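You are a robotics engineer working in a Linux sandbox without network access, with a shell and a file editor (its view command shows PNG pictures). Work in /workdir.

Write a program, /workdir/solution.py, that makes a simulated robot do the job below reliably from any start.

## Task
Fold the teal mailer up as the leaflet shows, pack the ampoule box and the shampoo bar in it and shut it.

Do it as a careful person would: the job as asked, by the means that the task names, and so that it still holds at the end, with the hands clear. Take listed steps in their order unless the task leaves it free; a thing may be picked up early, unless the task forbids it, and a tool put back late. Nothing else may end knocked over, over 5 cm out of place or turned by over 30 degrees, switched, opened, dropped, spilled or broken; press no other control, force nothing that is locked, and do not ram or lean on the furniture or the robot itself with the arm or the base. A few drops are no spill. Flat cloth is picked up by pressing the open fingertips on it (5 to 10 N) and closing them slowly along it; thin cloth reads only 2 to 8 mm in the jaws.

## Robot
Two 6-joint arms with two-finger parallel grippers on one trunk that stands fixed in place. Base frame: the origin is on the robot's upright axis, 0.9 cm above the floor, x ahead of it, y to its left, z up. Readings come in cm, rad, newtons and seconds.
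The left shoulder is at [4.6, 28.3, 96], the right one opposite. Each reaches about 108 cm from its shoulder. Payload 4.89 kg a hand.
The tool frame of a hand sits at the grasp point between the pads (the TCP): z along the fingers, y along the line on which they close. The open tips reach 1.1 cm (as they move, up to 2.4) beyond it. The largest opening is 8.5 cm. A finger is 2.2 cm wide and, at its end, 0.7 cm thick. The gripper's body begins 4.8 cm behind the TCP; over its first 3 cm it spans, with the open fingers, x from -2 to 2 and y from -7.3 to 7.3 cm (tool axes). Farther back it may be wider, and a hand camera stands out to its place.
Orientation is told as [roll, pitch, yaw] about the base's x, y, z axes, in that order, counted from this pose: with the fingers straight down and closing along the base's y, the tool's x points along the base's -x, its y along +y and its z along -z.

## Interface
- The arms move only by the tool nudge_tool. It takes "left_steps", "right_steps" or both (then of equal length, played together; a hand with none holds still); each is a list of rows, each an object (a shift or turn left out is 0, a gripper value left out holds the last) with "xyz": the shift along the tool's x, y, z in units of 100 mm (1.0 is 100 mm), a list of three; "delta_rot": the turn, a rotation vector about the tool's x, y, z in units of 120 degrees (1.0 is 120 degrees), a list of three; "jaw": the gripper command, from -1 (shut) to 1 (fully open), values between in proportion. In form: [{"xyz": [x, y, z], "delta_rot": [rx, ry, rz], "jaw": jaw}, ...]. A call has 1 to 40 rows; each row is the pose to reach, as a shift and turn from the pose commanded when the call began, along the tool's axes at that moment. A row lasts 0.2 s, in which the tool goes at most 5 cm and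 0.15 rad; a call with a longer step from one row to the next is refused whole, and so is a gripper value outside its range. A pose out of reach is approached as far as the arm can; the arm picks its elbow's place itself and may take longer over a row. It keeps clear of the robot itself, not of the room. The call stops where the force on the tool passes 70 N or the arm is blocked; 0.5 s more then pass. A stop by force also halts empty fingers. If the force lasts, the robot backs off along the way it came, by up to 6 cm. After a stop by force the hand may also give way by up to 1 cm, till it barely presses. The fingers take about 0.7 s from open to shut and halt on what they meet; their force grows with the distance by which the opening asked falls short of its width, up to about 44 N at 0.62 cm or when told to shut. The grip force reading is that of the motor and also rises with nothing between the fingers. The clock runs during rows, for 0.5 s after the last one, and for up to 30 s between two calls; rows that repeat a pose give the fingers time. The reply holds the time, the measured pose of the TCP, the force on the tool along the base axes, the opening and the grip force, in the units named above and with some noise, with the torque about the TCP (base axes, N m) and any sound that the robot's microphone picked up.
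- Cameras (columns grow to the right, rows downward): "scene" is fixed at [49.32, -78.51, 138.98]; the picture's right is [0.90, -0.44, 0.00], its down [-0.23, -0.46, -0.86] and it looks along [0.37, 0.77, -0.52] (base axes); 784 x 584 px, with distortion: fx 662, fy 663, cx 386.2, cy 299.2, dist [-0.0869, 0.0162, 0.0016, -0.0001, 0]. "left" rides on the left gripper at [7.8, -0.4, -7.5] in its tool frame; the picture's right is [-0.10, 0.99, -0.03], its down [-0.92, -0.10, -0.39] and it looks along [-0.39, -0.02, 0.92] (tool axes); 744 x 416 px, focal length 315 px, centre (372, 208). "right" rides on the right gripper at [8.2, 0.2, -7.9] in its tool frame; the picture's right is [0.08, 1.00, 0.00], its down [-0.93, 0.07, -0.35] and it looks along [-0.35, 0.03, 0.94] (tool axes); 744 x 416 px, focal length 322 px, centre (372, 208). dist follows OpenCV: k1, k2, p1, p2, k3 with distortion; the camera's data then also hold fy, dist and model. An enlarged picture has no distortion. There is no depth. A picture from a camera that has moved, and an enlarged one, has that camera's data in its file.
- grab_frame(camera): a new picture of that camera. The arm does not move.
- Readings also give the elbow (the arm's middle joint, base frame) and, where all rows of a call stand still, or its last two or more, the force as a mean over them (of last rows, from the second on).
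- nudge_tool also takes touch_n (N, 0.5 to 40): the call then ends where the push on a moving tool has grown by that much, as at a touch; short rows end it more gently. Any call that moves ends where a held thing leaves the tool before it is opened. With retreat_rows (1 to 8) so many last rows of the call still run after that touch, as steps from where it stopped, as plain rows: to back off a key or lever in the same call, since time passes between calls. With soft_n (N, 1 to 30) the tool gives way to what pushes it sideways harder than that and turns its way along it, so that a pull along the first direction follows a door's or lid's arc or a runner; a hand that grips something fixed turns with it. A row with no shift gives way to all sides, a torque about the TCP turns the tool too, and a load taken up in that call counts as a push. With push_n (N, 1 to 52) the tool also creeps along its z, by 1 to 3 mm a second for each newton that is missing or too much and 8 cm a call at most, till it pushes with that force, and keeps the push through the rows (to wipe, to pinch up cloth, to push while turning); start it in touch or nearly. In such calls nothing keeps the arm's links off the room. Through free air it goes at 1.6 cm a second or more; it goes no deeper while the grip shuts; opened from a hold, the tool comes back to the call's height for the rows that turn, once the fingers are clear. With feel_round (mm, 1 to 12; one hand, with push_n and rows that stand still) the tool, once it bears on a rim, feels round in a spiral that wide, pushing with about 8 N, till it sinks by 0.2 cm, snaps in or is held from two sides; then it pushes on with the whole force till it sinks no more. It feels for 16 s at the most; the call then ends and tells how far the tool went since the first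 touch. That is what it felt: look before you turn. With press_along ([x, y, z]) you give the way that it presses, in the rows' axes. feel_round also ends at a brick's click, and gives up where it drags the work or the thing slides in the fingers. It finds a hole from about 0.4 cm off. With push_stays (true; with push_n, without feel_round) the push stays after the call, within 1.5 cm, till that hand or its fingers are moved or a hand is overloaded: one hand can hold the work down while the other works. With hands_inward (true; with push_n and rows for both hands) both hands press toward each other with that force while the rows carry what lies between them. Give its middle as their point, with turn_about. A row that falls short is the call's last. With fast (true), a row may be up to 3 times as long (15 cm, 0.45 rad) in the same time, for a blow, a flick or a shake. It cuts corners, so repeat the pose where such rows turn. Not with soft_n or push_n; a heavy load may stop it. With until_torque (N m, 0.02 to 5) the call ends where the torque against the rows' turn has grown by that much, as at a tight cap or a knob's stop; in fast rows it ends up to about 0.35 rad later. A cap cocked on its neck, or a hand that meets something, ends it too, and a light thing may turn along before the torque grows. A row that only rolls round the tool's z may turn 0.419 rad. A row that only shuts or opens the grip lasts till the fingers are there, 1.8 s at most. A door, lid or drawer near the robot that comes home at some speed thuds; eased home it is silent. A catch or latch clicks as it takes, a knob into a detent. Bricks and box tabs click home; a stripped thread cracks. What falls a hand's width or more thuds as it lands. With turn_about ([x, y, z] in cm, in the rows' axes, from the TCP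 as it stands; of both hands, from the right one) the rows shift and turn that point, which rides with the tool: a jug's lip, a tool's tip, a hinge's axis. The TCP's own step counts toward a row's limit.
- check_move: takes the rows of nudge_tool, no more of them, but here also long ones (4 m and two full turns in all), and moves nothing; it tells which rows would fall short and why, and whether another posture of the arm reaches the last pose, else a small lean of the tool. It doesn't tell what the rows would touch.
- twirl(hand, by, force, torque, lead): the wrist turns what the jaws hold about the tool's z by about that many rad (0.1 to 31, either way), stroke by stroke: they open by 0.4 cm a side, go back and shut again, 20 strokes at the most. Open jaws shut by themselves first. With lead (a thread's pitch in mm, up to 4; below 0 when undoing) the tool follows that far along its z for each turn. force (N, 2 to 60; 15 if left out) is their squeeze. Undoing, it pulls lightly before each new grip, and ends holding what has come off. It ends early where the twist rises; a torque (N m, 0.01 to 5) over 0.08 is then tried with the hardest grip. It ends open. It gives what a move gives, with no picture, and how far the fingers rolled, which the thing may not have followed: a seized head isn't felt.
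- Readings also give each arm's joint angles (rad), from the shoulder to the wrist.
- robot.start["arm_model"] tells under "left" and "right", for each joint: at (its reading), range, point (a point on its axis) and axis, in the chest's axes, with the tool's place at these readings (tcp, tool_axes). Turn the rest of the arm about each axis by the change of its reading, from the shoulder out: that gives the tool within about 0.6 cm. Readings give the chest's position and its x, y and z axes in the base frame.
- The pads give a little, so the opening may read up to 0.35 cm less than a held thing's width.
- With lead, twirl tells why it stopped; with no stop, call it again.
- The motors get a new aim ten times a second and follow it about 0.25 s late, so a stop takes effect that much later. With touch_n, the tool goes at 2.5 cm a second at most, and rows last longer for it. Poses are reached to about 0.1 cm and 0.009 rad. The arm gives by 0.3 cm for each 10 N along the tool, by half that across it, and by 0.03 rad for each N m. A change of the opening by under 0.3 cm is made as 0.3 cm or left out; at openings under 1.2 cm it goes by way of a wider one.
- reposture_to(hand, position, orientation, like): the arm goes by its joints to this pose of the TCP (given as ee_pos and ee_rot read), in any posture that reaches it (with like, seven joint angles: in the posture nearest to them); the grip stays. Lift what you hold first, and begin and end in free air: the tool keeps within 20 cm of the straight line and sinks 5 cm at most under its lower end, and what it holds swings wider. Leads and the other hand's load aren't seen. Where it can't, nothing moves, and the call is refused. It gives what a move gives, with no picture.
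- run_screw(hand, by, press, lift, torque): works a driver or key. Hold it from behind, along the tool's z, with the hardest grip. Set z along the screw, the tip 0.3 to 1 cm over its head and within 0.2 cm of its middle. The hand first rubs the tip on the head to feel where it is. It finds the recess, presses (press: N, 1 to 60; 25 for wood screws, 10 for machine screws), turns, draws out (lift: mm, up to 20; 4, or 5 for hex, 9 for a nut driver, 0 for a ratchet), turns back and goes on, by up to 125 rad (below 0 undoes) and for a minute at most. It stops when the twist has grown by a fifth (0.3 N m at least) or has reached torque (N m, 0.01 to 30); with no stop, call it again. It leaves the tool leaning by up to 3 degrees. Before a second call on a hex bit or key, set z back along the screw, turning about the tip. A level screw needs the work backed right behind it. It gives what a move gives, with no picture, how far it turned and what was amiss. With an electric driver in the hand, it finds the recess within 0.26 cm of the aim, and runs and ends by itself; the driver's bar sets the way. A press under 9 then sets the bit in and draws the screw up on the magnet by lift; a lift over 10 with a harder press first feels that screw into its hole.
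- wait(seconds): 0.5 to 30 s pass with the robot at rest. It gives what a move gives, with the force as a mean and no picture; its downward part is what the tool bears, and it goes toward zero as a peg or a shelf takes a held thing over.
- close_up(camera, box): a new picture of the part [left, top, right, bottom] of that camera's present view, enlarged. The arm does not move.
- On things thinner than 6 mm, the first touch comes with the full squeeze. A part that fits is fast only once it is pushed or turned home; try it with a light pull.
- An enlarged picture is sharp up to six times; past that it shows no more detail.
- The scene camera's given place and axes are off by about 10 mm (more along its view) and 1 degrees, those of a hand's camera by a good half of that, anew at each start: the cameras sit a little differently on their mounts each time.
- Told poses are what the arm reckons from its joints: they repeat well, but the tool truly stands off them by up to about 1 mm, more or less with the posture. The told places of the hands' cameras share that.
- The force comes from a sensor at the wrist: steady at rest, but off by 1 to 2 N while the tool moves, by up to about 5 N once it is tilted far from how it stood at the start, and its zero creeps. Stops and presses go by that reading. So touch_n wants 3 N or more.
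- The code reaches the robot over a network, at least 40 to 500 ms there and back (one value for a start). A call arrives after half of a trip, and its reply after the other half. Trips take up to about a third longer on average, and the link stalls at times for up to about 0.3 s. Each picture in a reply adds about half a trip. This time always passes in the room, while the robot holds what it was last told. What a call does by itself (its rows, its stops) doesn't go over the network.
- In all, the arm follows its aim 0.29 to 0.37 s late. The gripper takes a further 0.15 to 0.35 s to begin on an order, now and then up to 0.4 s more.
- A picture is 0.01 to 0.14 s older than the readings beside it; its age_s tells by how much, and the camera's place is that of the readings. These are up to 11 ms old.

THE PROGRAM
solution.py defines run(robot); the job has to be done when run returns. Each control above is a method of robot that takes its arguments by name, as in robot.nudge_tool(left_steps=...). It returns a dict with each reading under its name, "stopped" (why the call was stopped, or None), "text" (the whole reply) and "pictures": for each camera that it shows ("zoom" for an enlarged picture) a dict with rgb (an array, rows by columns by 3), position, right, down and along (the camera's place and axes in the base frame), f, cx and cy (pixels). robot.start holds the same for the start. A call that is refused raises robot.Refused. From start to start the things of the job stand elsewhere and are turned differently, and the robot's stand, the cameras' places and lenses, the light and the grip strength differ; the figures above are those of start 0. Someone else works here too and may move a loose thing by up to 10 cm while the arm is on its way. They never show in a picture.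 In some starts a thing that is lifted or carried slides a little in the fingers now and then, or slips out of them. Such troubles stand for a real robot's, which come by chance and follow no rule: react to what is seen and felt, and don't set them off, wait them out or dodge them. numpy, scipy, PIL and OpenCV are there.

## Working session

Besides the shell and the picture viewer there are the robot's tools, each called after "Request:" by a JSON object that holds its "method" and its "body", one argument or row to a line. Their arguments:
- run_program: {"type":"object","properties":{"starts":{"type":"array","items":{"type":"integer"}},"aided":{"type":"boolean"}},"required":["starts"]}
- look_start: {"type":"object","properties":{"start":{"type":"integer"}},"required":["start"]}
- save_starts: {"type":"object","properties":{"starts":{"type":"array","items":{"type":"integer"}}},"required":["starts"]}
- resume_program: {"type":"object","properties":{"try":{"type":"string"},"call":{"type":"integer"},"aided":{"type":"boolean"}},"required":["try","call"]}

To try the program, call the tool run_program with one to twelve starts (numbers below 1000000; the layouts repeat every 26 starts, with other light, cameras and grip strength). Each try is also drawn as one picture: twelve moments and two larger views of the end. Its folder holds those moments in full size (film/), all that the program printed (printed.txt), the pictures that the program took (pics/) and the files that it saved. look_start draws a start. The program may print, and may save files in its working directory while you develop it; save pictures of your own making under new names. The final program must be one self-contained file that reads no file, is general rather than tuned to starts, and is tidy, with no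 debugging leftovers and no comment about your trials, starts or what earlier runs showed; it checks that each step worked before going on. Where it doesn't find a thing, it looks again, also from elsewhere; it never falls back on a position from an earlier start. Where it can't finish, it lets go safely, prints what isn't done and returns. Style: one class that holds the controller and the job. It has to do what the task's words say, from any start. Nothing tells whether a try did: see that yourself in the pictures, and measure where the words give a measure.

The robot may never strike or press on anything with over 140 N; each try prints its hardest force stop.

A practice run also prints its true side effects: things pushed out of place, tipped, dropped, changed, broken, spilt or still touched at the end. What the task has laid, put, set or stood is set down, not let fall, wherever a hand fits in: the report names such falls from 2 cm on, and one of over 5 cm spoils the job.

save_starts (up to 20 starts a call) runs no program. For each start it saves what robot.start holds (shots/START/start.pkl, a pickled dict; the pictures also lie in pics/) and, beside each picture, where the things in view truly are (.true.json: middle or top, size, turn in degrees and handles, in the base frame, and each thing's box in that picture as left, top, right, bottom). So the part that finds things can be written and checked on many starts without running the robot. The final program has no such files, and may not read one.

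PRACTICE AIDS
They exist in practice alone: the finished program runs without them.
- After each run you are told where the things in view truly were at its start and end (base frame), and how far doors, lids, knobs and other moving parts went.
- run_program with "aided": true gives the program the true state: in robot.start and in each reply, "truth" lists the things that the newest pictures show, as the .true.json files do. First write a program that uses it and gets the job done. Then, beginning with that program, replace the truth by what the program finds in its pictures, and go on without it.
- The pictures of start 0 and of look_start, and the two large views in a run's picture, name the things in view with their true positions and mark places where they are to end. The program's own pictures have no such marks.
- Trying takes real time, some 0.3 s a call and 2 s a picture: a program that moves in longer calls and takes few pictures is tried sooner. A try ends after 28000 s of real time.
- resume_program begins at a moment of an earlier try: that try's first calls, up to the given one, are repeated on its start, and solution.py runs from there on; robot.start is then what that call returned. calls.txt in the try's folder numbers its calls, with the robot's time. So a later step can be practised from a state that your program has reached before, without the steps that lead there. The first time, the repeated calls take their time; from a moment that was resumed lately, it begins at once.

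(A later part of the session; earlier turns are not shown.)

```bash
cd /workdir && cat src/a_geom.py && cat src/c_motion.py
```

```text
"""Fold a roll-end mailer, pack the ampoule box and the shampoo bar in it and shut it.

Lengths are in cm and angles in degrees. The mailer's own frame sits in the middle of its
bottom: X points to the back wall, Y to the left side wall and Z up. A side is +1 (left) or
-1 (right), and each hand works on the side of the same sign.
"""
import re

import cv2
import numpy as np
from scipy.optimize import least_squares
from scipy.spatial.transform import Rotation

X, Y, Z = np.eye(3)
LEFT, RIGHT = 1, -1
HAND = {LEFT: "left", RIGHT: "right"}
FINGERS_DOWN = np.diag([-1.0, 1.0, -1.0])
CARD = 0.28
TIP = 2.4
PAD_HALF_WIDTH = 1.1
PAD_THICKNESS = 0.7
FULL_OPENING = 8.5


# ---------------------------------------------------------------- geometry

def unit(v):
    v = np.asarray(v, float)
    return v / np.linalg.norm(v)


def sind(angle):
    return np.sin(np.radians(angle))


def cosd(angle):
    return np.cos(np.radians(angle))


def turn(axis, angle):
    x, y, z = unit(axis)
    k = np.array([[0, -z, y], [z, 0, -x], [-y, x, 0]])
    return np.eye(3) + sind(angle) * k + (1 - cosd(angle)) * k @ k


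def rotvec(matrix):
    return Rotation.from_matrix(matrix).as_rotvec()


def pose(position=(0, 0, 0), axes=np.eye(3)):
    t = np.eye(4)
    t[:3, :3], t[:3, 3] = axes, position
    return t


def turn_about(point, axis, angle):
    axes = turn(axis, angle)
    return pose(point - axes @ point, axes)


def apply(t, points):
    return np.asarray(points, float) @ t[:3, :3].T + t[:3, 3]


def blend(a, b, share):
    swing = Rotation.from_rotvec(share * rotvec(a[:3, :3].T @ b[:3, :3])).as_matrix()
    return pose(a[:3, 3] + share * (b[:3, 3] - a[:3, 3]), a[:3, :3] @ swing)


def sweep(start, end, step):
    return np.linspace(start, end, int(np.ceil(abs(end - start) / step)) + 1)


def tool_axes(along, camera_side):
    """Axes of a tool whose fingers point `along`, with its camera toward `camera_side`."""
    z = unit(along)
    x = unit(camera_side - z * (camera_side @ z))
    return np.column_stack([x, np.cross(z, x), z])


def tip_reach(opening):
    """How far the finger tips stand beyond the TCP at this opening."""
    return np.sqrt(5.75 ** 2 - (opening / 2 - 0.55) ** 2) - 3.32


def tip_pose(tip, axes, opening=0.0):
    return pose(tip - axes[:, 2] * tip_reach(opening), axes)


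def finger_corners():
    """Corners of the shut fingers in the tool's frame."""
    outline = [(1.1, 0.7, TIP), (0.7, 1.3, 1.8), (1.1, 0.7, -1.35), (0.7, 1.3, -1.0)]
    return np.array([(i * x, k * y, z) for x, y, z in outline for i in (-1, 1) for k in (-1, 1)])


def pushing_pose(point, normal, axes):
    """The pose in which the shut fingers' leading corner meets a face at this point."""
    corners = finger_corners()[:8] @ axes.T
    middle = corners[:4].mean(axis=0)
    return pose(point - middle + normal * (middle @ normal - (corners @ normal).min()), axes)


def backed(t, distance):
    return t @ pose(-distance * Z)


# ---------------------------------------------------------------- the blank

def blank_panels(length, width, height):
    """The die cut, flat: name -> (parent, point on the crease, way the panel runs, outline)."""
    a, b, h = width / 2, length / 2, height
    ear_y, wing_y, flap_y = b - 0.33, b - 1.12, b - 1.62
    lid_x = a + h
    flap_x = lid_x + width - 0.35
    ear, wing, flap = 0.45 * width, h - 0.95, h - 0.65
    tall = h - 0.27

    def both(half):
        return half + [(x, -y) for x, y in half[::-1]]

    corner = [(flap_x + flap - 2 + 2 * sind(t), flap_y - 2 + 2 * cosd(t)) for t in (0, 30, 60, 90)]
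    panels = {
        "base": (None, 0 * X, X, both([(-a, b), (a, b)])),
        "front": ("base", -a * X, -X, both([(-a - h, ear_y), (-a, ear_y)])),
        "back": ("base", a * X, X, both([(a, ear_y), (lid_x, ear_y)])),
        "lid": ("back", lid_x * X, X, both([(lid_x, wing_y), (flap_x, wing_y)])),
        "flap": ("lid", flap_x * X, X, both([(flap_x, flap_y)] + corner)),
    }
    ear_cut = [(0.27, 0), (0.27, ear), (0.75 * tall, ear), (tall - 0.16, ear / 2), (tall, 0)]
    wing_cut = [(0.028, 0), (0.042, 0.2), (0.085, 0.39), (0.16, 0.57), (0.27, 0.76),
                (0.435, 1), (0.705, 1), (0.895, 0)]
    for s in (LEFT, RIGHT):
        rim, roll = b + h, b + h + 0.68
        foot = roll + h - 0.3
        for wall, way in (("front", -1), ("back", 1)):
            panels[wall + " ear", s] = (wall, s * ear_y * Y, s * Y,
                                        [(way * (a + u), s * (ear_y + v)) for u, v in ear_cut])
        for name, parent, y0, y1, x0, x1 in (("outer", "base", b, rim, a + 0.12, a + 0.12),
                                             ("top", "outer", rim, roll, a - 0.3, a - 0.3),
                                             ("inner", "top", roll, foot, a - 0.3, a - 0.6)):
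            outline = [(-x0, s * y0), (x0, s * y0), (x1, s * y1), (-x1, s * y1)]
            panels[name, s] = (parent if name == "outer" else (parent, s), s * y0 * Y, s * Y, outline)
        panels["wing", s] = ("lid", s * wing_y * Y, s * Y,
                             [(lid_x + u * width, s * (wing_y + v * wing)) for u, v in wing_cut])
    return {name: (parent, crease, way, np.c_[outline, np.zeros(len(outline))])
            for name, (parent, crease, way, outline) in panels.items()}


def panel_poses(panels, base, folds):
    """For each panel, the map from the flat blank to the base frame."""
    poses = {"base": base}
    for name, (parent, crease, way, _) in panels.items():
        if parent is not None:
            poses[name] = poses[parent] @ turn_about(crease, (way[1], -way[0], 0), folds.get(name, 0.0))
    return poses


# ---------------------------------------------------------------- the arms

def arm_chain(model, chest):
    joints = [0, 1, 3, 4, 5, 6]
    chain = {key: np.array(model[key], float)[joints] for key in ("at", "range", "point", "axis")}
    chain["point"] += chest
    chain["axis"] /= np.linalg.norm(chain["axis"], axis=1)[:, None]
    chain["tool"] = pose(np.add(model["tcp"], chest), np.array(model["tool_axes"]).T)
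    return chain


def arm_forward(chain, joints):
    """The tool's pose, and a point on each joint's axis with that axis."""
    turns = Rotation.from_rotvec(chain["axis"] * (joints - chain["at"])[:, None]).as_matrix()
    t, points, axes = np.eye(4), [], []
    for point, axis, axes_turn in zip(chain["point"], chain["axis"], turns):
        points.append(apply(t, point))
        axes.append(t[:3, :3] @ axis)
        t = t @ pose(point - axes_turn @ point, axes_turn)
    return t @ chain["tool"], np.array(points), np.array(axes)


def arm_inverse(chain, target, flipped=False):
    """Elbow-up joint angles for a pose, with the wrist as at the start or flipped; else None."""
    base, shoulder, elbow, wrist, hub, flange = chain["point"]
    across = chain["axis"][1]
    upper, fore = (np.linalg.norm(np.cross(d, across)) for d in (elbow - shoulder, wrist - elbow))
    offset = (hub - base) @ across
    along = target[:3, 2]
    centre = target[:3, 3] - along * ((chain["tool"][:3, 3] - hub) @ chain["tool"][:3, 2]) - base
    span = np.hypot(*centre[:2])
    if span < abs(offset) + 5:
        return None
    heading = np.arctan2(centre[1], centre[0]) - np.arcsin(offset / span)
    ahead = np.array([np.cos(heading), np.sin(heading), 0])
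    side = np.cross(Z, ahead)
    link = np.cross(along, side) * (-1 if flipped else 1)
    if np.linalg.norm(link) < 0.12:
        return None
    link = unit(link)
    to_wrist = centre - link * abs((flange - hub) @ chain["axis"][4])
    out, up = to_wrist @ ahead, to_wrist[2]
    bend_cos = (out ** 2 + up ** 2 - upper ** 2 - fore ** 2) / (2 * upper * fore)
    if not -0.95 < bend_cos < 0.975:
        return None
    bend = np.arccos(bend_cos)
    lift = np.arctan2(out, up) - np.arctan2(fore * np.sin(bend), upper + fore * bend_cos)
    low = chain["range"][3, 0]
    pitch = (lift + bend + np.arctan2(link[2], link @ ahead) - low) % (2 * np.pi) + low
    mirror = chain["axis"][0, 2]
    swing = np.arccos(mirror * along @ side) * (-1 if flipped else 1)
    joints = np.array([mirror * heading, lift, bend, pitch, swing, 0.0])
    reached, _, axes = arm_forward(chain, joints)
    joints[5] = rotvec(target[:3, :3] @ reached[:3, :3].T) @ axes[5]
    inside = (joints > chain["range"][:, 0] + 0.02) & (joints < chain["range"][:, 1] - 0.02)
    return joints if inside.all() else None


class MailerJob:
    """The controller of both arms and the steps of the job."""

    def __init__(self, robot):
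        self.robot = robot
        self.reading = robot.start
        chest = np.array(robot.start["chest position"])
        self.chain = {s: arm_chain(robot.start["arm_model"][HAND[s]], chest) for s in HAND}
        self.aim = {s: self.tool(s) for s in HAND}
        self.bench = None
        self.size = None
        self.panels = None
        self.base = None
        self.folds = {}
        self.loaded = None

    # ------------------------------------------------------------ readings

    def read(self, side, name):
        return np.array(self.reading[f"{HAND[side]}_{name}"], float)

    def tool(self, side):
        axes = Rotation.from_euler("xyz", self.read(side, "ee_rot")).as_matrix() @ FINGERS_DOWN
        return pose(self.read(side, "ee_pos"), axes)

    def joints(self, side):
        return np.delete(self.read(side, "joint angles"), 2)

    def flipped(self, side):
        return bool(self.joints(side)[4] < 0)

    def reaches(self, side, poses, flipped=False):
        return all(arm_inverse(self.chain[side], t, flipped) is not None for t in poses)

    # ------------------------------------------------------------ motion

    def follow(self, side, poses, step=3.0, swing=8.0, opening=None, rest=0, **options):
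        """Move through the poses in rows of at most `step` cm and `swing` degrees.

        Returns False where the move was stopped on the way.
        """
        path = [self.aim[side]]
        for goal in poses:
            last = path[-1]
            count = max(np.linalg.norm(goal[:3, 3] - last[:3, 3]) / step, 1e-6,
                        np.degrees(np.linalg.norm(rotvec(last[:3, :3].T @ goal[:3, :3]))) / swing)
            count = int(np.ceil(count))
            path += [blend(last, goal, (i + 1) / count) for i in range(count)]
        path = path[1:] + [path[-1]] * rest
        for first in range(0, len(path), 40):
            part, rows = path[first:first + 40], []
            for goal in part:
                shift = np.linalg.inv(self.aim[side]) @ goal
                rows.append({"xyz": (shift[:3, 3] / 10).tolist(),
                             "delta_rot": (np.degrees(rotvec(shift[:3, :3])) / 120).tolist()})
                if opening is not None:
                    rows[-1]["jaw"] = float(np.clip(2 * opening / FULL_OPENING - 1, -1, 1))
            self.reading = self.robot.nudge_tool(**{HAND[side] + "_steps": rows}, **options)
            stopped = self.reading["stopped"]
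            exact = not (stopped or "push_n" in options or "out of reach" in self.reading["text"])
            self.aim[side] = part[-1] if exact else self.tool(side)
            if stopped and "left the tool" in stopped and self.loaded != side:
                row = re.search(r"row (\d+)", stopped)
                done = first + (int(row.group(1)) if row else len(part)) - 1
                return self.follow(side, path[done:], step, swing, opening, **options)
            if stopped:
                return False
        return True

    def move(self, side, *poses, **options):
        if not self.follow(side, poses, **options):
            raise RuntimeError(f"the {HAND[side]} hand was stopped on its way")

    def grip(self, side, opening):
        self.follow(side, [], opening=opening, rest=1)
        return float(self.read(side, "opening"))

    def shifted(self, side, shift):
        return pose(shift) @ self.aim[side]

    def travel(self, side, goal, flipped=False, opening=None):
        """Go straight through free air, turning the way that the joints' ranges allow."""
        chain, start = self.chain[side], self.joints(side)
        end = arm_inverse(chain, goal, flipped)
        if end is None:
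            raise RuntimeError(f"the {HAND[side]} hand can't reach {np.round(goal[:3, 3])}")
        if flipped != self.flipped(side):
            angles = Rotation.from_matrix(goal[:3, :3] @ FINGERS_DOWN).as_euler("xyz")
            self.reading = self.robot.reposture_to(hand=HAND[side], position=goal[:3, 3].tolist(),
                                                   orientation=angles.tolist(), like=np.insert(end, 2, 0).tolist())
            path = [goal]
        else:
            path = []
            for share in np.linspace(0, 1, int(np.abs(end - start).max() / 0.4) + 2)[1:]:
                path.append(blend(self.tool(side), goal, share))
                path[-1][:3, :3] = arm_forward(chain, start + share * (end - start))[0][:3, :3]
            path[-1] = goal
        self.aim[side] = self.tool(side)
        self.move(side, *path, step=4.5, swing=8.4, opening=opening)

    # ------------------------------------------------------------ the mailer's state

    def panel(self, name, folds=None, base=None):
        """Where a panel is, or where it would be with these folds and this place of the bottom."""
        base = self.base if base is None else base
        return panel_poses(self.panels, base, {**self.folds, **(folds or {})})[name]

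    def on_bench(self, depth, along, heading):
        """A place of the bottom, from the bench's front edge."""
        return self.bench @ pose((depth, along, CARD / 2), turn(Z, heading))

    def bench_place(self, base=None):
        t = np.linalg.inv(self.bench) @ (self.base if base is None else base)
        return t[0, 3], t[1, 3], np.degrees(np.arctan2(t[1, 0], t[0, 0]))
```

```bash
cd /workdir && cat src/e_walls.py && cat src/dev.py && cat build.py && cat x2.py x3.py && ls && cat lg zm
```

```text
    # ------------------------------------------------------------ holding and lifting

    def touch(self, side, way, distance, force=3.5):
        """Feel along a direction, and tell whether something was met."""
        return not self.follow(side, [self.shifted(side, way * distance)], step=0.07, touch_n=force)

    def hold_down(self, side, spot, opening=0.0, lean=35):
        """Press the finger tips on the mailer's bottom, the hand leaning to its own side."""
        axes = self.base[:3, :3] @ turn(X, -side * lean) @ tool_axes(-Z, side * Y)
        goal = tip_pose(apply(self.base, (*spot, CARD / 2 + PAD_HALF_WIDTH * sind(lean))), axes, opening)
        self.travel(side, pose(9 * Z) @ goal, opening=opening)
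        self.move(side, pose(0.3 * Z) @ goal, step=2.0)
        self.follow(side, [], rest=10, push_n=35, push_stays=True, press_along=(-axes[2]).tolist())

    def meet_edge(self, side, edge, outward):
        """Set the shut finger tips on the bench, with their flank against an edge of the flat card."""
        axes = tool_axes(-Z, outward)
        goal = tip_pose(edge + outward * (PAD_HALF_WIDTH + 0.8) - CARD / 2 * Z, axes)
        self.travel(side, pose(9 * Z) @ goal, opening=0.0)
        self.move(side, pose(0.4 * Z) @ goal, step=2.0)
        self.touch(side, -Z, 0.7)
        self.note("down %.2f" % (self.aim[side][2, 3] - goal[2, 3]))
        self.move(side, self.shifted(side, 0.06 * Z))
        met = self.touch(side, -outward, 1.8)
        self.note("edge %.2f" % ((self.aim[side] - goal)[:3, 3] @ outward + 0.8))
        return met

    def carry(self, side, goal):
        """Take the raised front wall from above and slide the mailer to another place."""
        length, width, height = self.size
        hold = tip_pose(np.array([-width / 2 - height + 3.4, side * 3.0, 0]), tool_axes(X, side * Y))
        self.travel(side, backed(self.panel("front") @ hold, 8), opening=3.0)
        self.move(side, self.panel("front") @ hold, step=2.0)
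        if not 0.1 < self.grip(side, 0.0) < 0.7:
            raise RuntimeError("the front wall isn't between the fingers")
        self.move(side, *[pose(0.1 * Z) @ self.panel("front", base=blend(self.base, goal, share)) @ hold
                          for share in np.linspace(0, 1, 6)], self.panel("front", base=goal) @ hold, step=1.5, swing=5)
        self.base = goal
        self.grip(side, 3.0)
        self.move(side, backed(self.aim[side], 8))

    def lift_edge(self, side, name, edge, force, angle=50):
        """Press a finger tip against a flat panel's edge and lift it by friction."""
        _, crease, way, _ = self.panels[name]
        radius, outward = (edge - crease) @ way, self.base[:3, :3] @ way
        self.meet_edge(side, apply(self.base, edge), outward)
        self.move(side, self.shifted(side, -outward * force / 40), step=0.3)
        self.follow(side, [], rest=4, push_n=force, press_along=[-1, 0, 0])
        self.note("pre")
        arc = [self.shifted(side, radius * (sind(a) * Z + (cosd(a) - 1) * outward)) for a in sweep(0, angle, 4)]
        self.follow(side, arc, push_n=force, press_along=[-1, 0, 0])
        self.note("lifted")
        self.move(side, self.shifted(side, 3 * outward + 1.5 * Z))

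    def flank_pose(self, name, edge, fold):
        """The shut fingers' flank under the edge of a panel that stands at this fold."""
        _, crease, way, _ = self.panels[name]
        radius = (edge - crease) @ way
        lean = np.interp(fold, (30, 130), (45, 10))
        axes = tool_axes(-cosd(lean) * Z - sind(lean) * way, -way)
        up_panel, normal = cosd(fold) * way + sind(fold) * Z, cosd(fold) * Z - sind(fold) * way
        rim = edge + radius * (up_panel - way) - CARD / 2 * normal
        corner = rim + 1.2 * (axes[:, 2] if axes[:, 2] @ normal < 0 else -up_panel)
        return self.base @ tip_pose(corner - axes[:, 0] * PAD_HALF_WIDTH, axes)

    def push_over(self, side, name, edge, angle, seconds):
        """Push a lifted panel on to this fold, and keep it there while the crease gives."""
        fold, outward = self.folds[name], self.base[:3, :3] @ self.panels[name][2]
        first = self.flank_pose(name, edge, fold)
        self.travel(side, pose(3 * outward + 3 * Z) @ first)
        self.move(side, pose(outward) @ first, *[self.flank_pose(name, edge, a) for a in sweep(fold, angle, 6)], step=1.5)
        self.reading = self.robot.wait(seconds=seconds)
        self.note("pushed")
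        self.move(side, *[self.flank_pose(name, edge, a) for a in sweep(angle, 0.5 * angle, 10)])
        self.move(side, self.shifted(side, 2 * outward + 8 * Z))

    def back_ear_hold(self):
        """A slanting grip on the left back ear that keeps clear of the lid's wing."""
        length, width, height = self.size
        tip = np.array([width / 2 + 2.3, length / 2 - 0.33 + min(height - 5.1, 0.45 * width - 2.9), 0])
        return tip_pose(tip, tool_axes(-X - Y, Y - X))

    def pin_bottom(self, side):
        """Press the open finger tips on the bottom, between the raised walls."""
        axes = self.base[:3, :3] @ turn(Y, -12) @ tool_axes(-Z, -X)
        goal = tip_pose(apply(self.base, (0.5, side * (self.size[0] / 2 - 4.6), CARD / 2 + 0.23)), axes, 6.0)
        self.travel(side, backed(goal, 10), opening=6.0)
        self.move(side, backed(goal, 0.3), step=2.0)
        self.follow(side, [], rest=8, push_n=25, push_stays=True, press_along=(-axes[2]).tolist())

    def ear_push_pose(self, wall, side, fold, gap=0.0):
        length, width, _ = self.size
        end = -1 if wall == "front" else 1
        run, normal = np.array([-end * sind(fold), side * cosd(fold), 0]), np.array([end * cosd(fold), side * sind(fold), 0])
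        if wall == "front":
            axes = tool_axes(-Z - 0.55 * side * Y - 0.12 * normal, -X)
        else:
            away = normal if fold > 90 else side * Y
            axes = tool_axes(-Z - np.interp(fold, (90, 155), (0.84, 0.36)) * away, away)
        point = np.array([end * width / 2, side * (length / 2 - 0.33), 1.3]) + run * (0.45 * width - (1.7 if wall == "front" else 1.2))
        return self.base @ pushing_pose(point + normal * (CARD / 2 + gap), normal, axes)

    def fold_ear(self, wall, side):
        first = self.ear_push_pose(wall, side, self.folds[wall + " ear", side], 1.2)
        outward = side * self.base[:3, 1]
        self.travel(side, pose(8 * Z + 5 * outward) @ first, opening=0.0)
        self.move(side, pose(2 * outward) @ first, first, step=2.0)
        a0 = 0
        for a in (45, 90, 135, 162):
            self.move(side, *[self.ear_push_pose(wall, side, a) for a in sweep(a0, a, 8)], step=1.5)
            a0 = a
            self.note("ear %d" % a)
        self.reading = self.robot.wait(seconds=5)
        self.note("waited", 1)
        self.move(side, *[self.ear_push_pose(wall, side, a) for a in sweep(162, 90, 15)])
        self.move(side, self.shifted(side, 4 * outward), self.shifted(side, 8 * outward + 8 * Z))
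        self.note("free")

# ======================= development harness
import pickle, time, base64
_log=open('log.txt','w')
def log(*a): print(*a,file=_log,flush=True)
NAMES={'front wall':'front','back wall':'back','lid':'lid','tuck flap':'flap'}
for _s,_n in HAND.items():
    for _a,_b in (('front ear','front ear'),('back ear','back ear'),('outer wall','outer'),('wall top','top'),('inner wall','inner'),('lid wing','wing')):
        NAMES[f'{_n} {_a}']=(_b,_s)
def short(k): return k if isinstance(k,str) else ('L' if k[1]>0 else 'R')+''.join(w[0] for w in k[0].split())
class Spy:
    def __init__(s,r):
        s.r=r; s.Refused=r.Refused; s.start=dict(r.start); s.T={}; s.n=0; s.up(r.start)
    def up(s,r):
        if 'truth' in r:
            s.fresh=[t['name'].replace('teal mailer ','') for t in r['truth']]
            for n,t in zip(s.fresh,r['truth']): s.T[n]=t
    def __getattr__(s,name):
        def f(**kw):
            s.n+=1
            r=getattr(s.r,name)(**kw); s.up(r)
            if name in('nudge_tool','reposture_to','wait'):
                extra=[l[:170] for l in r['text'].split('\n') if not l.startswith(('time','left_','right_','chest','left joints','right joints')) and 'changed by as much' not in l]
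                if extra: log('  NOTE',r['time'],extra)
            return r
        return f
class Dev(MailerJob):
    def __init__(s,robot,state=None):
        spy=Spy(robot)
        st=pickle.loads(base64.b64decode(state)) if state else {}
        if st: spy.start['arm_model']=st.pop('_arm'); spy.T={**st.pop('_T'),**spy.T}
        aim=st.pop('aim',None); st.pop('chain',None)
        super().__init__(spy); s.__dict__.update(st)
        if aim: s.aim=aim; s.panels=blank_panels(*s.size) if s.size is not None else None
        else: s.scam={k:v for k,v in robot.start['pictures']['scene'].items() if k!='rgb'}
    def mark(s,name):
        s.reading=s.robot.wait(seconds=.5)
        d={k:v for k,v in s.__dict__.items() if k not in('robot','reading','panels')}; d['_arm']=s.robot.start['arm_model']; d['_T']=s.robot.T
        pickle.dump(d,open(f'mark_{name}.pkl','wb')); log('MARK',name,s.reading['time'])
    def true_state(s):
        T=s.robot.T; m=T['teal mailer']
        folds={NAMES[n]:t['now'] for n,t in T.items() if n in NAMES}
        if not hasattr(s,'tsize'):
            k='left' if 'left wall top' in T else 'right'
            H=(np.linalg.norm(np.subtract(T[k+' inner wall']['handles'][0],m['centre']))-m['size'][0]/2+.12)/2 if k+' inner wall' in T else 6.9
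            s.tsize=np.array([m['size'][0],m['size'][1],H])
        P=blank_panels(*s.tsize); L,W,H=s.tsize
        def res(v):
            B=pose(v[:3],turn(Z,v[3])); po=panel_poses(P,B,folds); r=list(v[:3]-m['centre'])+[.1*((v[3]-m['yaw']-90+180)%360-180)]
            for n in s.robot.fresh:
                if n in NAMES and not isinstance(NAMES[n],str) and NAMES[n][0] in('outer','top','inner'):
                    r+=list((apply(po[NAMES[n]],P[NAMES[n]][1])-T[n]['pivot'])[:2])
            return r
        v=least_squares(res,np.r_[m['centre'],m['yaw']+90]).x
        return pose(v[:3],turn(Z,v[3])),folds
    def cheat(s):
        s.base,s.folds=s.true_state(); s.size=s.tsize; s.panels=blank_panels(*s.size)
    def shot(s,size=42,at=None):
        cam=s.scam; P=(np.array(s.robot.T['teal mailer']['centre']) if s.robot.T else s.base[:3,3])+[0,0,6] if at is None else at
        d=P-cam['position']; z=d@cam['along']; u=cam['cx']+cam['f']*(d@cam['right'])/z; v=cam['cy']+cam['f']*(d@cam['down'])/z; k=cam['f']*size/z/2
        u=np.clip(u,k,784-k); v=np.clip(v,.75*k,584-.75*k)
        s.robot.close_up(camera='scene',box=[int(max(0,u-k)),int(max(0,v-.75*k)),int(min(784,u+k)),int(min(584,v+.75*k))])
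    def note(s,tag,pic=0):
        if pic: s.shot()
        T=s.robot.T; r=s.reading; txt=f"{tag} t{r['time']} "+' '.join(f"{h[0].upper()}{np.round(r[h+'_force']).astype(int).tolist()}o{r[h+'_opening']:.1f}".replace(' ','') for h in('left','right'))
        if T:
            m=T['teal mailer']
            txt+=f" | {m['centre']} {m['yaw']+90:.0f}/{m['tilt']} "+' '.join(f"{short(NAMES[n])}{'=' if n in s.robot.fresh else '~'}{T[n]['now']:.0f}" for n in NAMES if n in T and abs(T[n]['now'])>1.5)
        log(txt)
import sys,glob,base64,re,os
parts=sorted(glob.glob('src/?_*.py'))
src=''.join(open(p).read() for p in parts)
a=sys.argv[1:]
if a and a[0]=='final':
    src=re.sub(r'\n *self\.(note|mark|shot)\(.*','',src)
else:
    state=None
    if len(a)>1:
        d=glob.glob(f'runs/{int(a[1]):03d}_*')[0] if a[1].isdigit() else 'runs/'+a[1]
        state=base64.b64encode(open(f'{d}/mark_{a[2]}.pkl','rb').read()).decode()
        t=[l.split()[2] for l in open(d+'/log.txt') if l.startswith('MARK '+a[2]+' ')][-1]
        print(d,[l.strip() for l in open(d+'/calls.txt') if l.split()[1]==t and 'wait' in l])
    src+=open('src/dev.py').read()+f'\nSTATE={state!r}\n'+open(a[0]).read()
compile(src,'s','exec'); open('solution.py','w').write(src)
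def run(robot):
    j=Dev(robot,STATE); Dev.locate=Dev.cheat; j.cheat(); log(j.size); L,W,H=j.size
    j.bench=pose((62.46,11.67,j.base[2,3]-CARD/2),turn(Z,9.6))
    B=j.base; Rb=B[:3,:3]
    j.travel(LEFT,pose((55,30,105),FINGERS_DOWN))
    j.hold_down(RIGHT,(W/2-1.5,1.5),0,40); j.note('held')
    e=np.array([-W/2-H,2.3,0])
    j.meet_edge(LEFT,apply(B,e),-Rb[:,0]); start=j.aim[LEFT].copy()
    j.move(LEFT,j.shifted(LEFT,Rb[:,0]*.5),step=.3)
    j.follow(LEFT,[],rest=6,push_n=20,press_along=[-1,0,0]); j.note('pre %s'%np.round((j.aim[LEFT]-start)[:3,3],2))
    start=j.aim[LEFT].copy()
    at=lambda a:pose(Rb@np.array([H-H*cosd(a),0,H*sind(a)]))@start
    a0=0
    for a in (25,55):
        d=j.aim[LEFT]-at(a0); d[:3,:3]=0
        j.follow(LEFT,[at(x)+d for x in sweep(a0,a,4)],step=1,push_n=20,press_along=[-1,0,0]); a0=a; j.note('lift %d %s %s'%(a,j.read(LEFT,'force'),np.round((j.aim[LEFT]-at(a))[:3,3],2)))
    j.move(LEFT,j.shifted(LEFT,Rb@(-3,0,1.5))); j.note('let'); j.cheat(); B=j.base; Rb=B[:3,:3]
    def at(a,gap=0):
        lean=np.interp(a,(30,130),(45,10))
        axes=turn(Y,-lean)@tool_axes(-Z,X)
        u=np.array([-cosd(a),0,sind(a)]); n=np.array([sind(a),0,cosd(a)])
        edge=np.array([-W/2,2.3,0])+u*H-n*(CARD/2+gap)
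        corner=edge+1.2*(axes[:,2] if axes[:,2]@n<0 else -u)
        return B@tip_pose(corner-axes[:,0]*PAD_HALF_WIDTH,axes)
    a0=j.folds['front']
    j.travel(LEFT,pose(Rb@(-3,0,3))@at(a0)); j.move(LEFT,pose(Rb@(-1,0,0))@at(a0),rest=3); j.note('ready %s'%j.read(LEFT,'force'),1)
    for a in (55,75,90,110,130,140,148):
        j.move(LEFT,*[at(x) for x in sweep(a0,a,3)[1:]],step=1,rest=3); a0=a; j.note('lift %d %s'%(a,j.read(LEFT,'force')),a in(55,148))
    for t in (2,2,4,8):
        j.reading=j.robot.wait(seconds=t); j.note('wait %s'%j.read(LEFT,'force'))
    for a in (130,110,90,70):
        j.move(LEFT,*[at(x) for x in sweep(a0,a,3)[1:]],step=1,rest=3); a0=a; j.note('back %d %s'%(a,j.read(LEFT,'force')))
    j.move(LEFT,j.shifted(LEFT,12*Z)); j.move(RIGHT,j.shifted(RIGHT,8*Z)); j.cheat()
    j.mark('front')
def run(robot):
    j=Dev(robot,STATE); Dev.locate=Dev.cheat; j.loaded=None; j.cheat(); L,W,H=j.size
    for s in (LEFT,RIGHT):
        j.hold_down(-s,(0,-s*(L/2+H-1.2)),6.5,35); j.note('pinned'); j.cheat()
        j.fold_ear('back',s); j.cheat(); j.fold_ear('front',s); j.cheat()
        j.move(-s,j.shifted(-s,12*Z))
    j.mark('ears')
build.py
kin.py
lg
lib0.py
log.txt
mont.py
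offl.py
old
pics
runs
shots
solution.py
src
start0
t2.py
t_ik.py
tools.py
view
x1.py
x2.py
x3.py
zm
#!/bin/bash
cd /workdir; d=$(ls -d runs/* | tail -1); [ -n "$2" ] && d=$(ls -d runs/$2*); echo $d; cut -c1-260 $d/log.txt | tail -${1:-60}
#!/bin/bash
cd /workdir; d=$(ls -d runs/* | tail -1); python3 mont.py ${1:-3} ${2:-520} $(ls $d/pics/*zoom.png | tail -${3:-12}) 2>/dev/null
```

```bash
cd /workdir; cat tools.py offl.py; sed -n '/^def run/,$p' runs/017_start4/solution.py;  sed -n '/^def run/,$p' runs/020_start4/solution.py; ./lg 30 022
```

```text
import numpy as np, cv2, json, pickle, glob
from PIL import Image
def loadpic(path):
    c=json.load(open(path.replace('.png','.json'))); c['rgb']=np.array(Image.open(path).convert('RGB')); return c
def project(c,P):
    d=np.asarray(P,float)-np.array(c['position']); z=d@np.array(c['along'])
    x=d@np.array(c['right'])/z; y=d@np.array(c['down'])/z
    if c.get('dist') is not None:
        k1,k2,p1,p2,k3=c['dist']; r2=x*x+y*y; g=1+k1*r2+k2*r2**2+k3*r2**3
        x,y=x*g+2*p1*x*y+p2*(r2+2*x*x), y*g+p1*(r2+2*y*y)+2*p2*x*y
    return np.stack([c['cx']+c['f']*x,c['cy']+c.get('fy',c['f'])*y],-1)
def rectify(c,o,th,xr=(-20,35),yr=(-30,30),s=20):
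    X=np.array([np.cos(th),np.sin(th),0]);Y=np.array([-np.sin(th),np.cos(th),0])
    xs=np.arange(xr[1],xr[0],-1/s); ys=np.arange(yr[1],yr[0],-1/s)
    P=np.array(o)+xs[:,None,None]*X+ys[None,:,None]*Y
    uv=(project(c,P)-.5).astype(np.float32)
    return cv2.remap(c['rgb'],uv[...,0],uv[...,1],cv2.INTER_LINEAR)
def truth(s):
    d={}
    for c in ['scene','left','right']:
        for t in json.load(open(f'shots/{s}/pics/000_{c}.true.json'))['things']: d[t['name'].replace('teal mailer ','')]=t
    return d
def start(s): return pickle.load(open(f'shots/{s}/start.pkl','rb'))
def lastrun(): return sorted(glob.glob('runs/*'))[-1]
import numpy as np, pickle, glob
src=''.join(open(p).read() for p in sorted(glob.glob('src/?_*.py')))
src=src.replace("    return joints if inside.all() else None","    global LASTQ; LASTQ=joints\n    return joints if inside.all() else None")
exec(src)
import tools
class FR:
    def __init__(s,n): s.start=tools.start(n)
def job(n):
    j=MailerJob(FR(n)); T=tools.truth(n); m=T['teal mailer']
    j.size=np.array([m['size'][0],m['size'][1],m['size'][1]*.62]); j.panels=blank_panels(*j.size)
    j.base=pose(m['centre'],turn(Z,m['yaw']+90)); return j
def run(robot):
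    j=Dev(robot,STATE); Dev.locate=Dev.cheat; j.cheat(); L,W,H=j.size
    j.move(LEFT,j.shifted(LEFT,(1,0,1)),j.shifted(LEFT,(0,0,10)))
    ear=('back ear',LEFT); e=np.array([W/2+2.4,L/2-.33+.45*W,0])
    j.lift_edge(LEFT,ear,e,9,55); j.note('let'); j.cheat()
    j.push_over(LEFT,ear,e,115,1); j.note('ear'); j.cheat()
    j.mark('ear')
    h=j.back_ear_hold(); f=j.folds[ear]
    j.travel(LEFT,backed(j.panel(ear)@h,7),opening=2.0); j.move(LEFT,j.panel(ear)@h,step=1.5); j.note('at',1)
    j.grip(LEFT,0); j.note('grip')
    at=lambda a:j.panel(ear,{'back':a,ear:np.interp(a,(30,90,130,146),(f,0,0,-15))})@h
    a0=0
    for a in (20,40,60,100,130,140,146):
        j.move(LEFT,*[at(x) for x in sweep(a0,a,4)],rest=2); a0=a; j.note('lift %d %s'%(a,j.read(LEFT,'moment')),a in(60,146))
        if a==60: j.move(RIGHT,backed(j.aim[RIGHT],14),pose((0,-15,5))@backed(j.aim[RIGHT],14))
    j.reading=j.robot.wait(seconds=8); j.note('wait')
    j.move(LEFT,*[at(x) for x in sweep(a0,88,6)],rest=2); j.note('neutral')
    j.grip(LEFT,4); j.move(LEFT,backed(j.aim[LEFT],8)); j.note('off',1); j.cheat()
    j.mark('walls')
def run(robot):
    j=Dev(robot,STATE); Dev.locate=Dev.cheat; j.cheat(); L,W,H=j.size
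    ear=('back ear',LEFT)
    h=j.back_ear_hold(); f=j.folds[ear]
    j.travel(LEFT,j.panel(ear)@pose(5.5*Y)@h,opening=2.0); j.move(LEFT,j.panel(ear)@h,step=1.5); j.note('at',1)
    j.grip(LEFT,0); j.note('grip')
    at=lambda a:j.panel(ear,{'back':a,ear:np.interp(a,(30,90,130,146),(f,0,0,-15))})@h
    a0=0
    for a in (20,40,60,100,130,140,146):
        j.move(LEFT,*[at(x) for x in sweep(a0,a,4)],rest=2); a0=a; j.note('lift %d %s'%(a,j.read(LEFT,'moment')),a in(60,146))
        if a==60: j.move(RIGHT,backed(j.aim[RIGHT],14),pose((0,-15,5))@backed(j.aim[RIGHT],14))
    j.reading=j.robot.wait(seconds=8); j.note('wait')
    j.move(LEFT,*[at(x) for x in sweep(a0,88,6)],rest=2); j.note('neutral')
    j.grip(LEFT,4); j.move(LEFT,backed(j.aim[LEFT],8)); j.note('off',1); j.cheat()
    j.mark('walls')
runs/022_start4
pinned t216.5 L[1,0,-1]o4.0 R[-5,2,36]o6.8 | [65.8, 15.1, 78.0] 5/0 front~81 back~83 Lfe=-10 Lbe=5 Rfe=-10
ear 45 t223.2 L[2,0,-1]o0.0 R[-4,2,37]o6.8 | [65.8, 15.1, 78.0] 5/0 front~81 back~83 Lfe=-10 Lbe=43 Rfe=-10
ear 90 t225.3 L[2,2,-1]o0.0 R[-4,2,36]o6.8 | [65.8, 15.1, 78.0] 6/0 front~81 back=83 Lfe=-10 Lbe=89 Rfe=-10
ear 135 t227.5 L[0,1,0]o0.0 R[-4,2,36]o6.8 | [65.8, 15.1, 78.0] 5/0 front=81 back=79 Lfe=-10 Lbe=133 Rfe=-10
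ear 162 t229.3 L[-1,1,1]o0.0 R[-4,3,36]o6.8 | [65.8, 15.1, 78.0] 5/0 front=81 back=72 Lfe=-10 Lbe=157 Rfe=-10
waited t234.9 L[-1,0,1]o0.0 R[-4,2,36]o6.8 | [65.8, 15.1, 78.0] 5/0 front=81 back=72 Lfe=-10 Lbe=157 Rfe=-10
free t239.7 L[1,0,-1]o0.0 R[-4,2,36]o6.8 | [65.8, 15.1, 78.0] 5/0 front~81 back~72 Lfe=-10 Lbe=92 Rfe=-10
ear 45 t247.9 L[0,0,-1]o0.0 R[-3,2,36]o6.9 | [66.0, 15.1, 78.0] 5/0 front=92 back~72 Lfe=38 Lbe=92 Rfe=-10
ear 90 t250.0 L[1,2,0]o0.0 R[-3,2,36]o6.9 | [66.0, 15.1, 78.0] 5/0 front=92 back~72 Lfe=86 Lbe=92 Rfe=-10
ear 135 t252.2 L[2,1,0]o0.0 R[-3,2,36]o6.9 | [66.0, 15.1, 78.0] 5/0 front=87 back=72 Lfe=134 Lbe=92 Rfe=-10
ear 162 t254.0 L[2,1,0]o0.0 R[-3,2,35]o6.9 | [66.0, 15.1, 78.0] 5/0 front=78 back=72 Lfe=158 Lbe=92 Rfe=-10
waited t259.6 L[2,1,0]o0.0 R[-2,2,36]o6.8 | [66.0, 15.1, 78.0] 5/0 front=78 back=72 Lfe=158 Lbe=92 Rfe=-10
free t263.5 L[1,0,-1]o0.0 R[-3,2,36]o6.8 | [66.0, 15.1, 78.0] 5/0 front~78 back~72 Lfe=93 Lbe=92 Rfe=-10
  NOTE 264.6 ['stopped in row 3 (right hand): the held thing left the tool; the commanded pose is now the measured one']
pinned t274.6 L[-3,-4,33]o6.8 R[0,0,0]o6.5 | [66.0, 15.1, 78.0] 5/0 front~78 back~72 Lfe=93 Lbe=92 Rfe=-10
ear 45 t281.3 L[-3,-4,33]o6.8 R[2,0,0]o0.0 | [66.0, 15.1, 78.0] 5/0 front~78 back~72 Lfe=93 Lbe=92 Rfe=-10 Rbe=41
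ear 90 t283.5 L[-2,-4,33]o6.8 R[1,-1,1]o0.0 | [66.0, 15.1, 78.0] 5/0 front~78 back=92 Lfe=93 Lbe=92 Rfe=-10 Rbe=93
ear 135 t285.6 L[-2,-4,33]o6.8 R[0,-1,0]o0.0 | [66.0, 15.1, 78.0] 5/0 front=78 back=84 Lfe=93 Lbe=92 Rfe=-10 Rbe=135
ear 162 t287.4 L[-2,-5,33]o6.8 R[0,0,0]o0.0 | [66.0, 15.1, 78.0] 5/0 front=78 back=76 Lfe=93 Lbe=92 Rfe=-10 Rbe=158
waited t293.0 L[-3,-4,33]o6.8 R[0,0,0]o0.0 | [66.0, 15.1, 78.0] 5/0 front=78 back=76 Lfe=93 Lbe=92 Rfe=-10 Rbe=158
free t297.9 L[-3,-2,34]o6.8 R[0,1,0]o0.0 | [66.0, 15.1, 78.0] 5/0 front~78 back~76 Lfe=93 Lbe=92 Rfe=-10 Rbe=93
ear 45 t306.1 L[-3,-2,35]o6.9 R[-2,0,0]o0.0 | [66.0, 15.1, 78.0] 5/0 front=92 back~76 Lfe=93 Lbe=92 Rfe=40 Rbe=93
ear 90 t308.3 L[-3,-2,35]o6.9 R[0,-1,0]o0.0 | [66.0, 15.1, 78.0] 5/0 front=92 back~76 Lfe=93 Lbe=92 Rfe=86 Rbe=93
ear 135 t310.5 L[-2,-2,34]o6.9 R[0,-2,1]o0.0 | [66.0, 15.1, 78.0] 5/0 front=88 back=76 Lfe=93 Lbe=92 Rfe=130 Rbe=93
ear 162 t312.3 L[-2,-2,35]o6.9 R[1,-1,0]o0.0 | [66.0, 15.1, 78.0] 5/0 front=79 back=76 Lfe=93 Lbe=92 Rfe=156 Rbe=93
waited t317.8 L[-2,-2,34]o6.9 R[1,0,0]o0.0 | [66.0, 15.1, 78.0] 5/0 front=79 back=76 Lfe=93 Lbe=92 Rfe=156 Rbe=93
free t321.7 L[-3,-2,35]o6.9 R[0,0,0]o0.0 | [66.0, 15.1, 78.0] 5/0 front~79 back~76 Lfe=93 Lbe=92 Rfe=92 Rbe=93
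  NOTE 322.9 ['stopped in row 3 (left hand): the held thing left the tool; the commanded pose is now the measured one']
MARK ears 325.1
```

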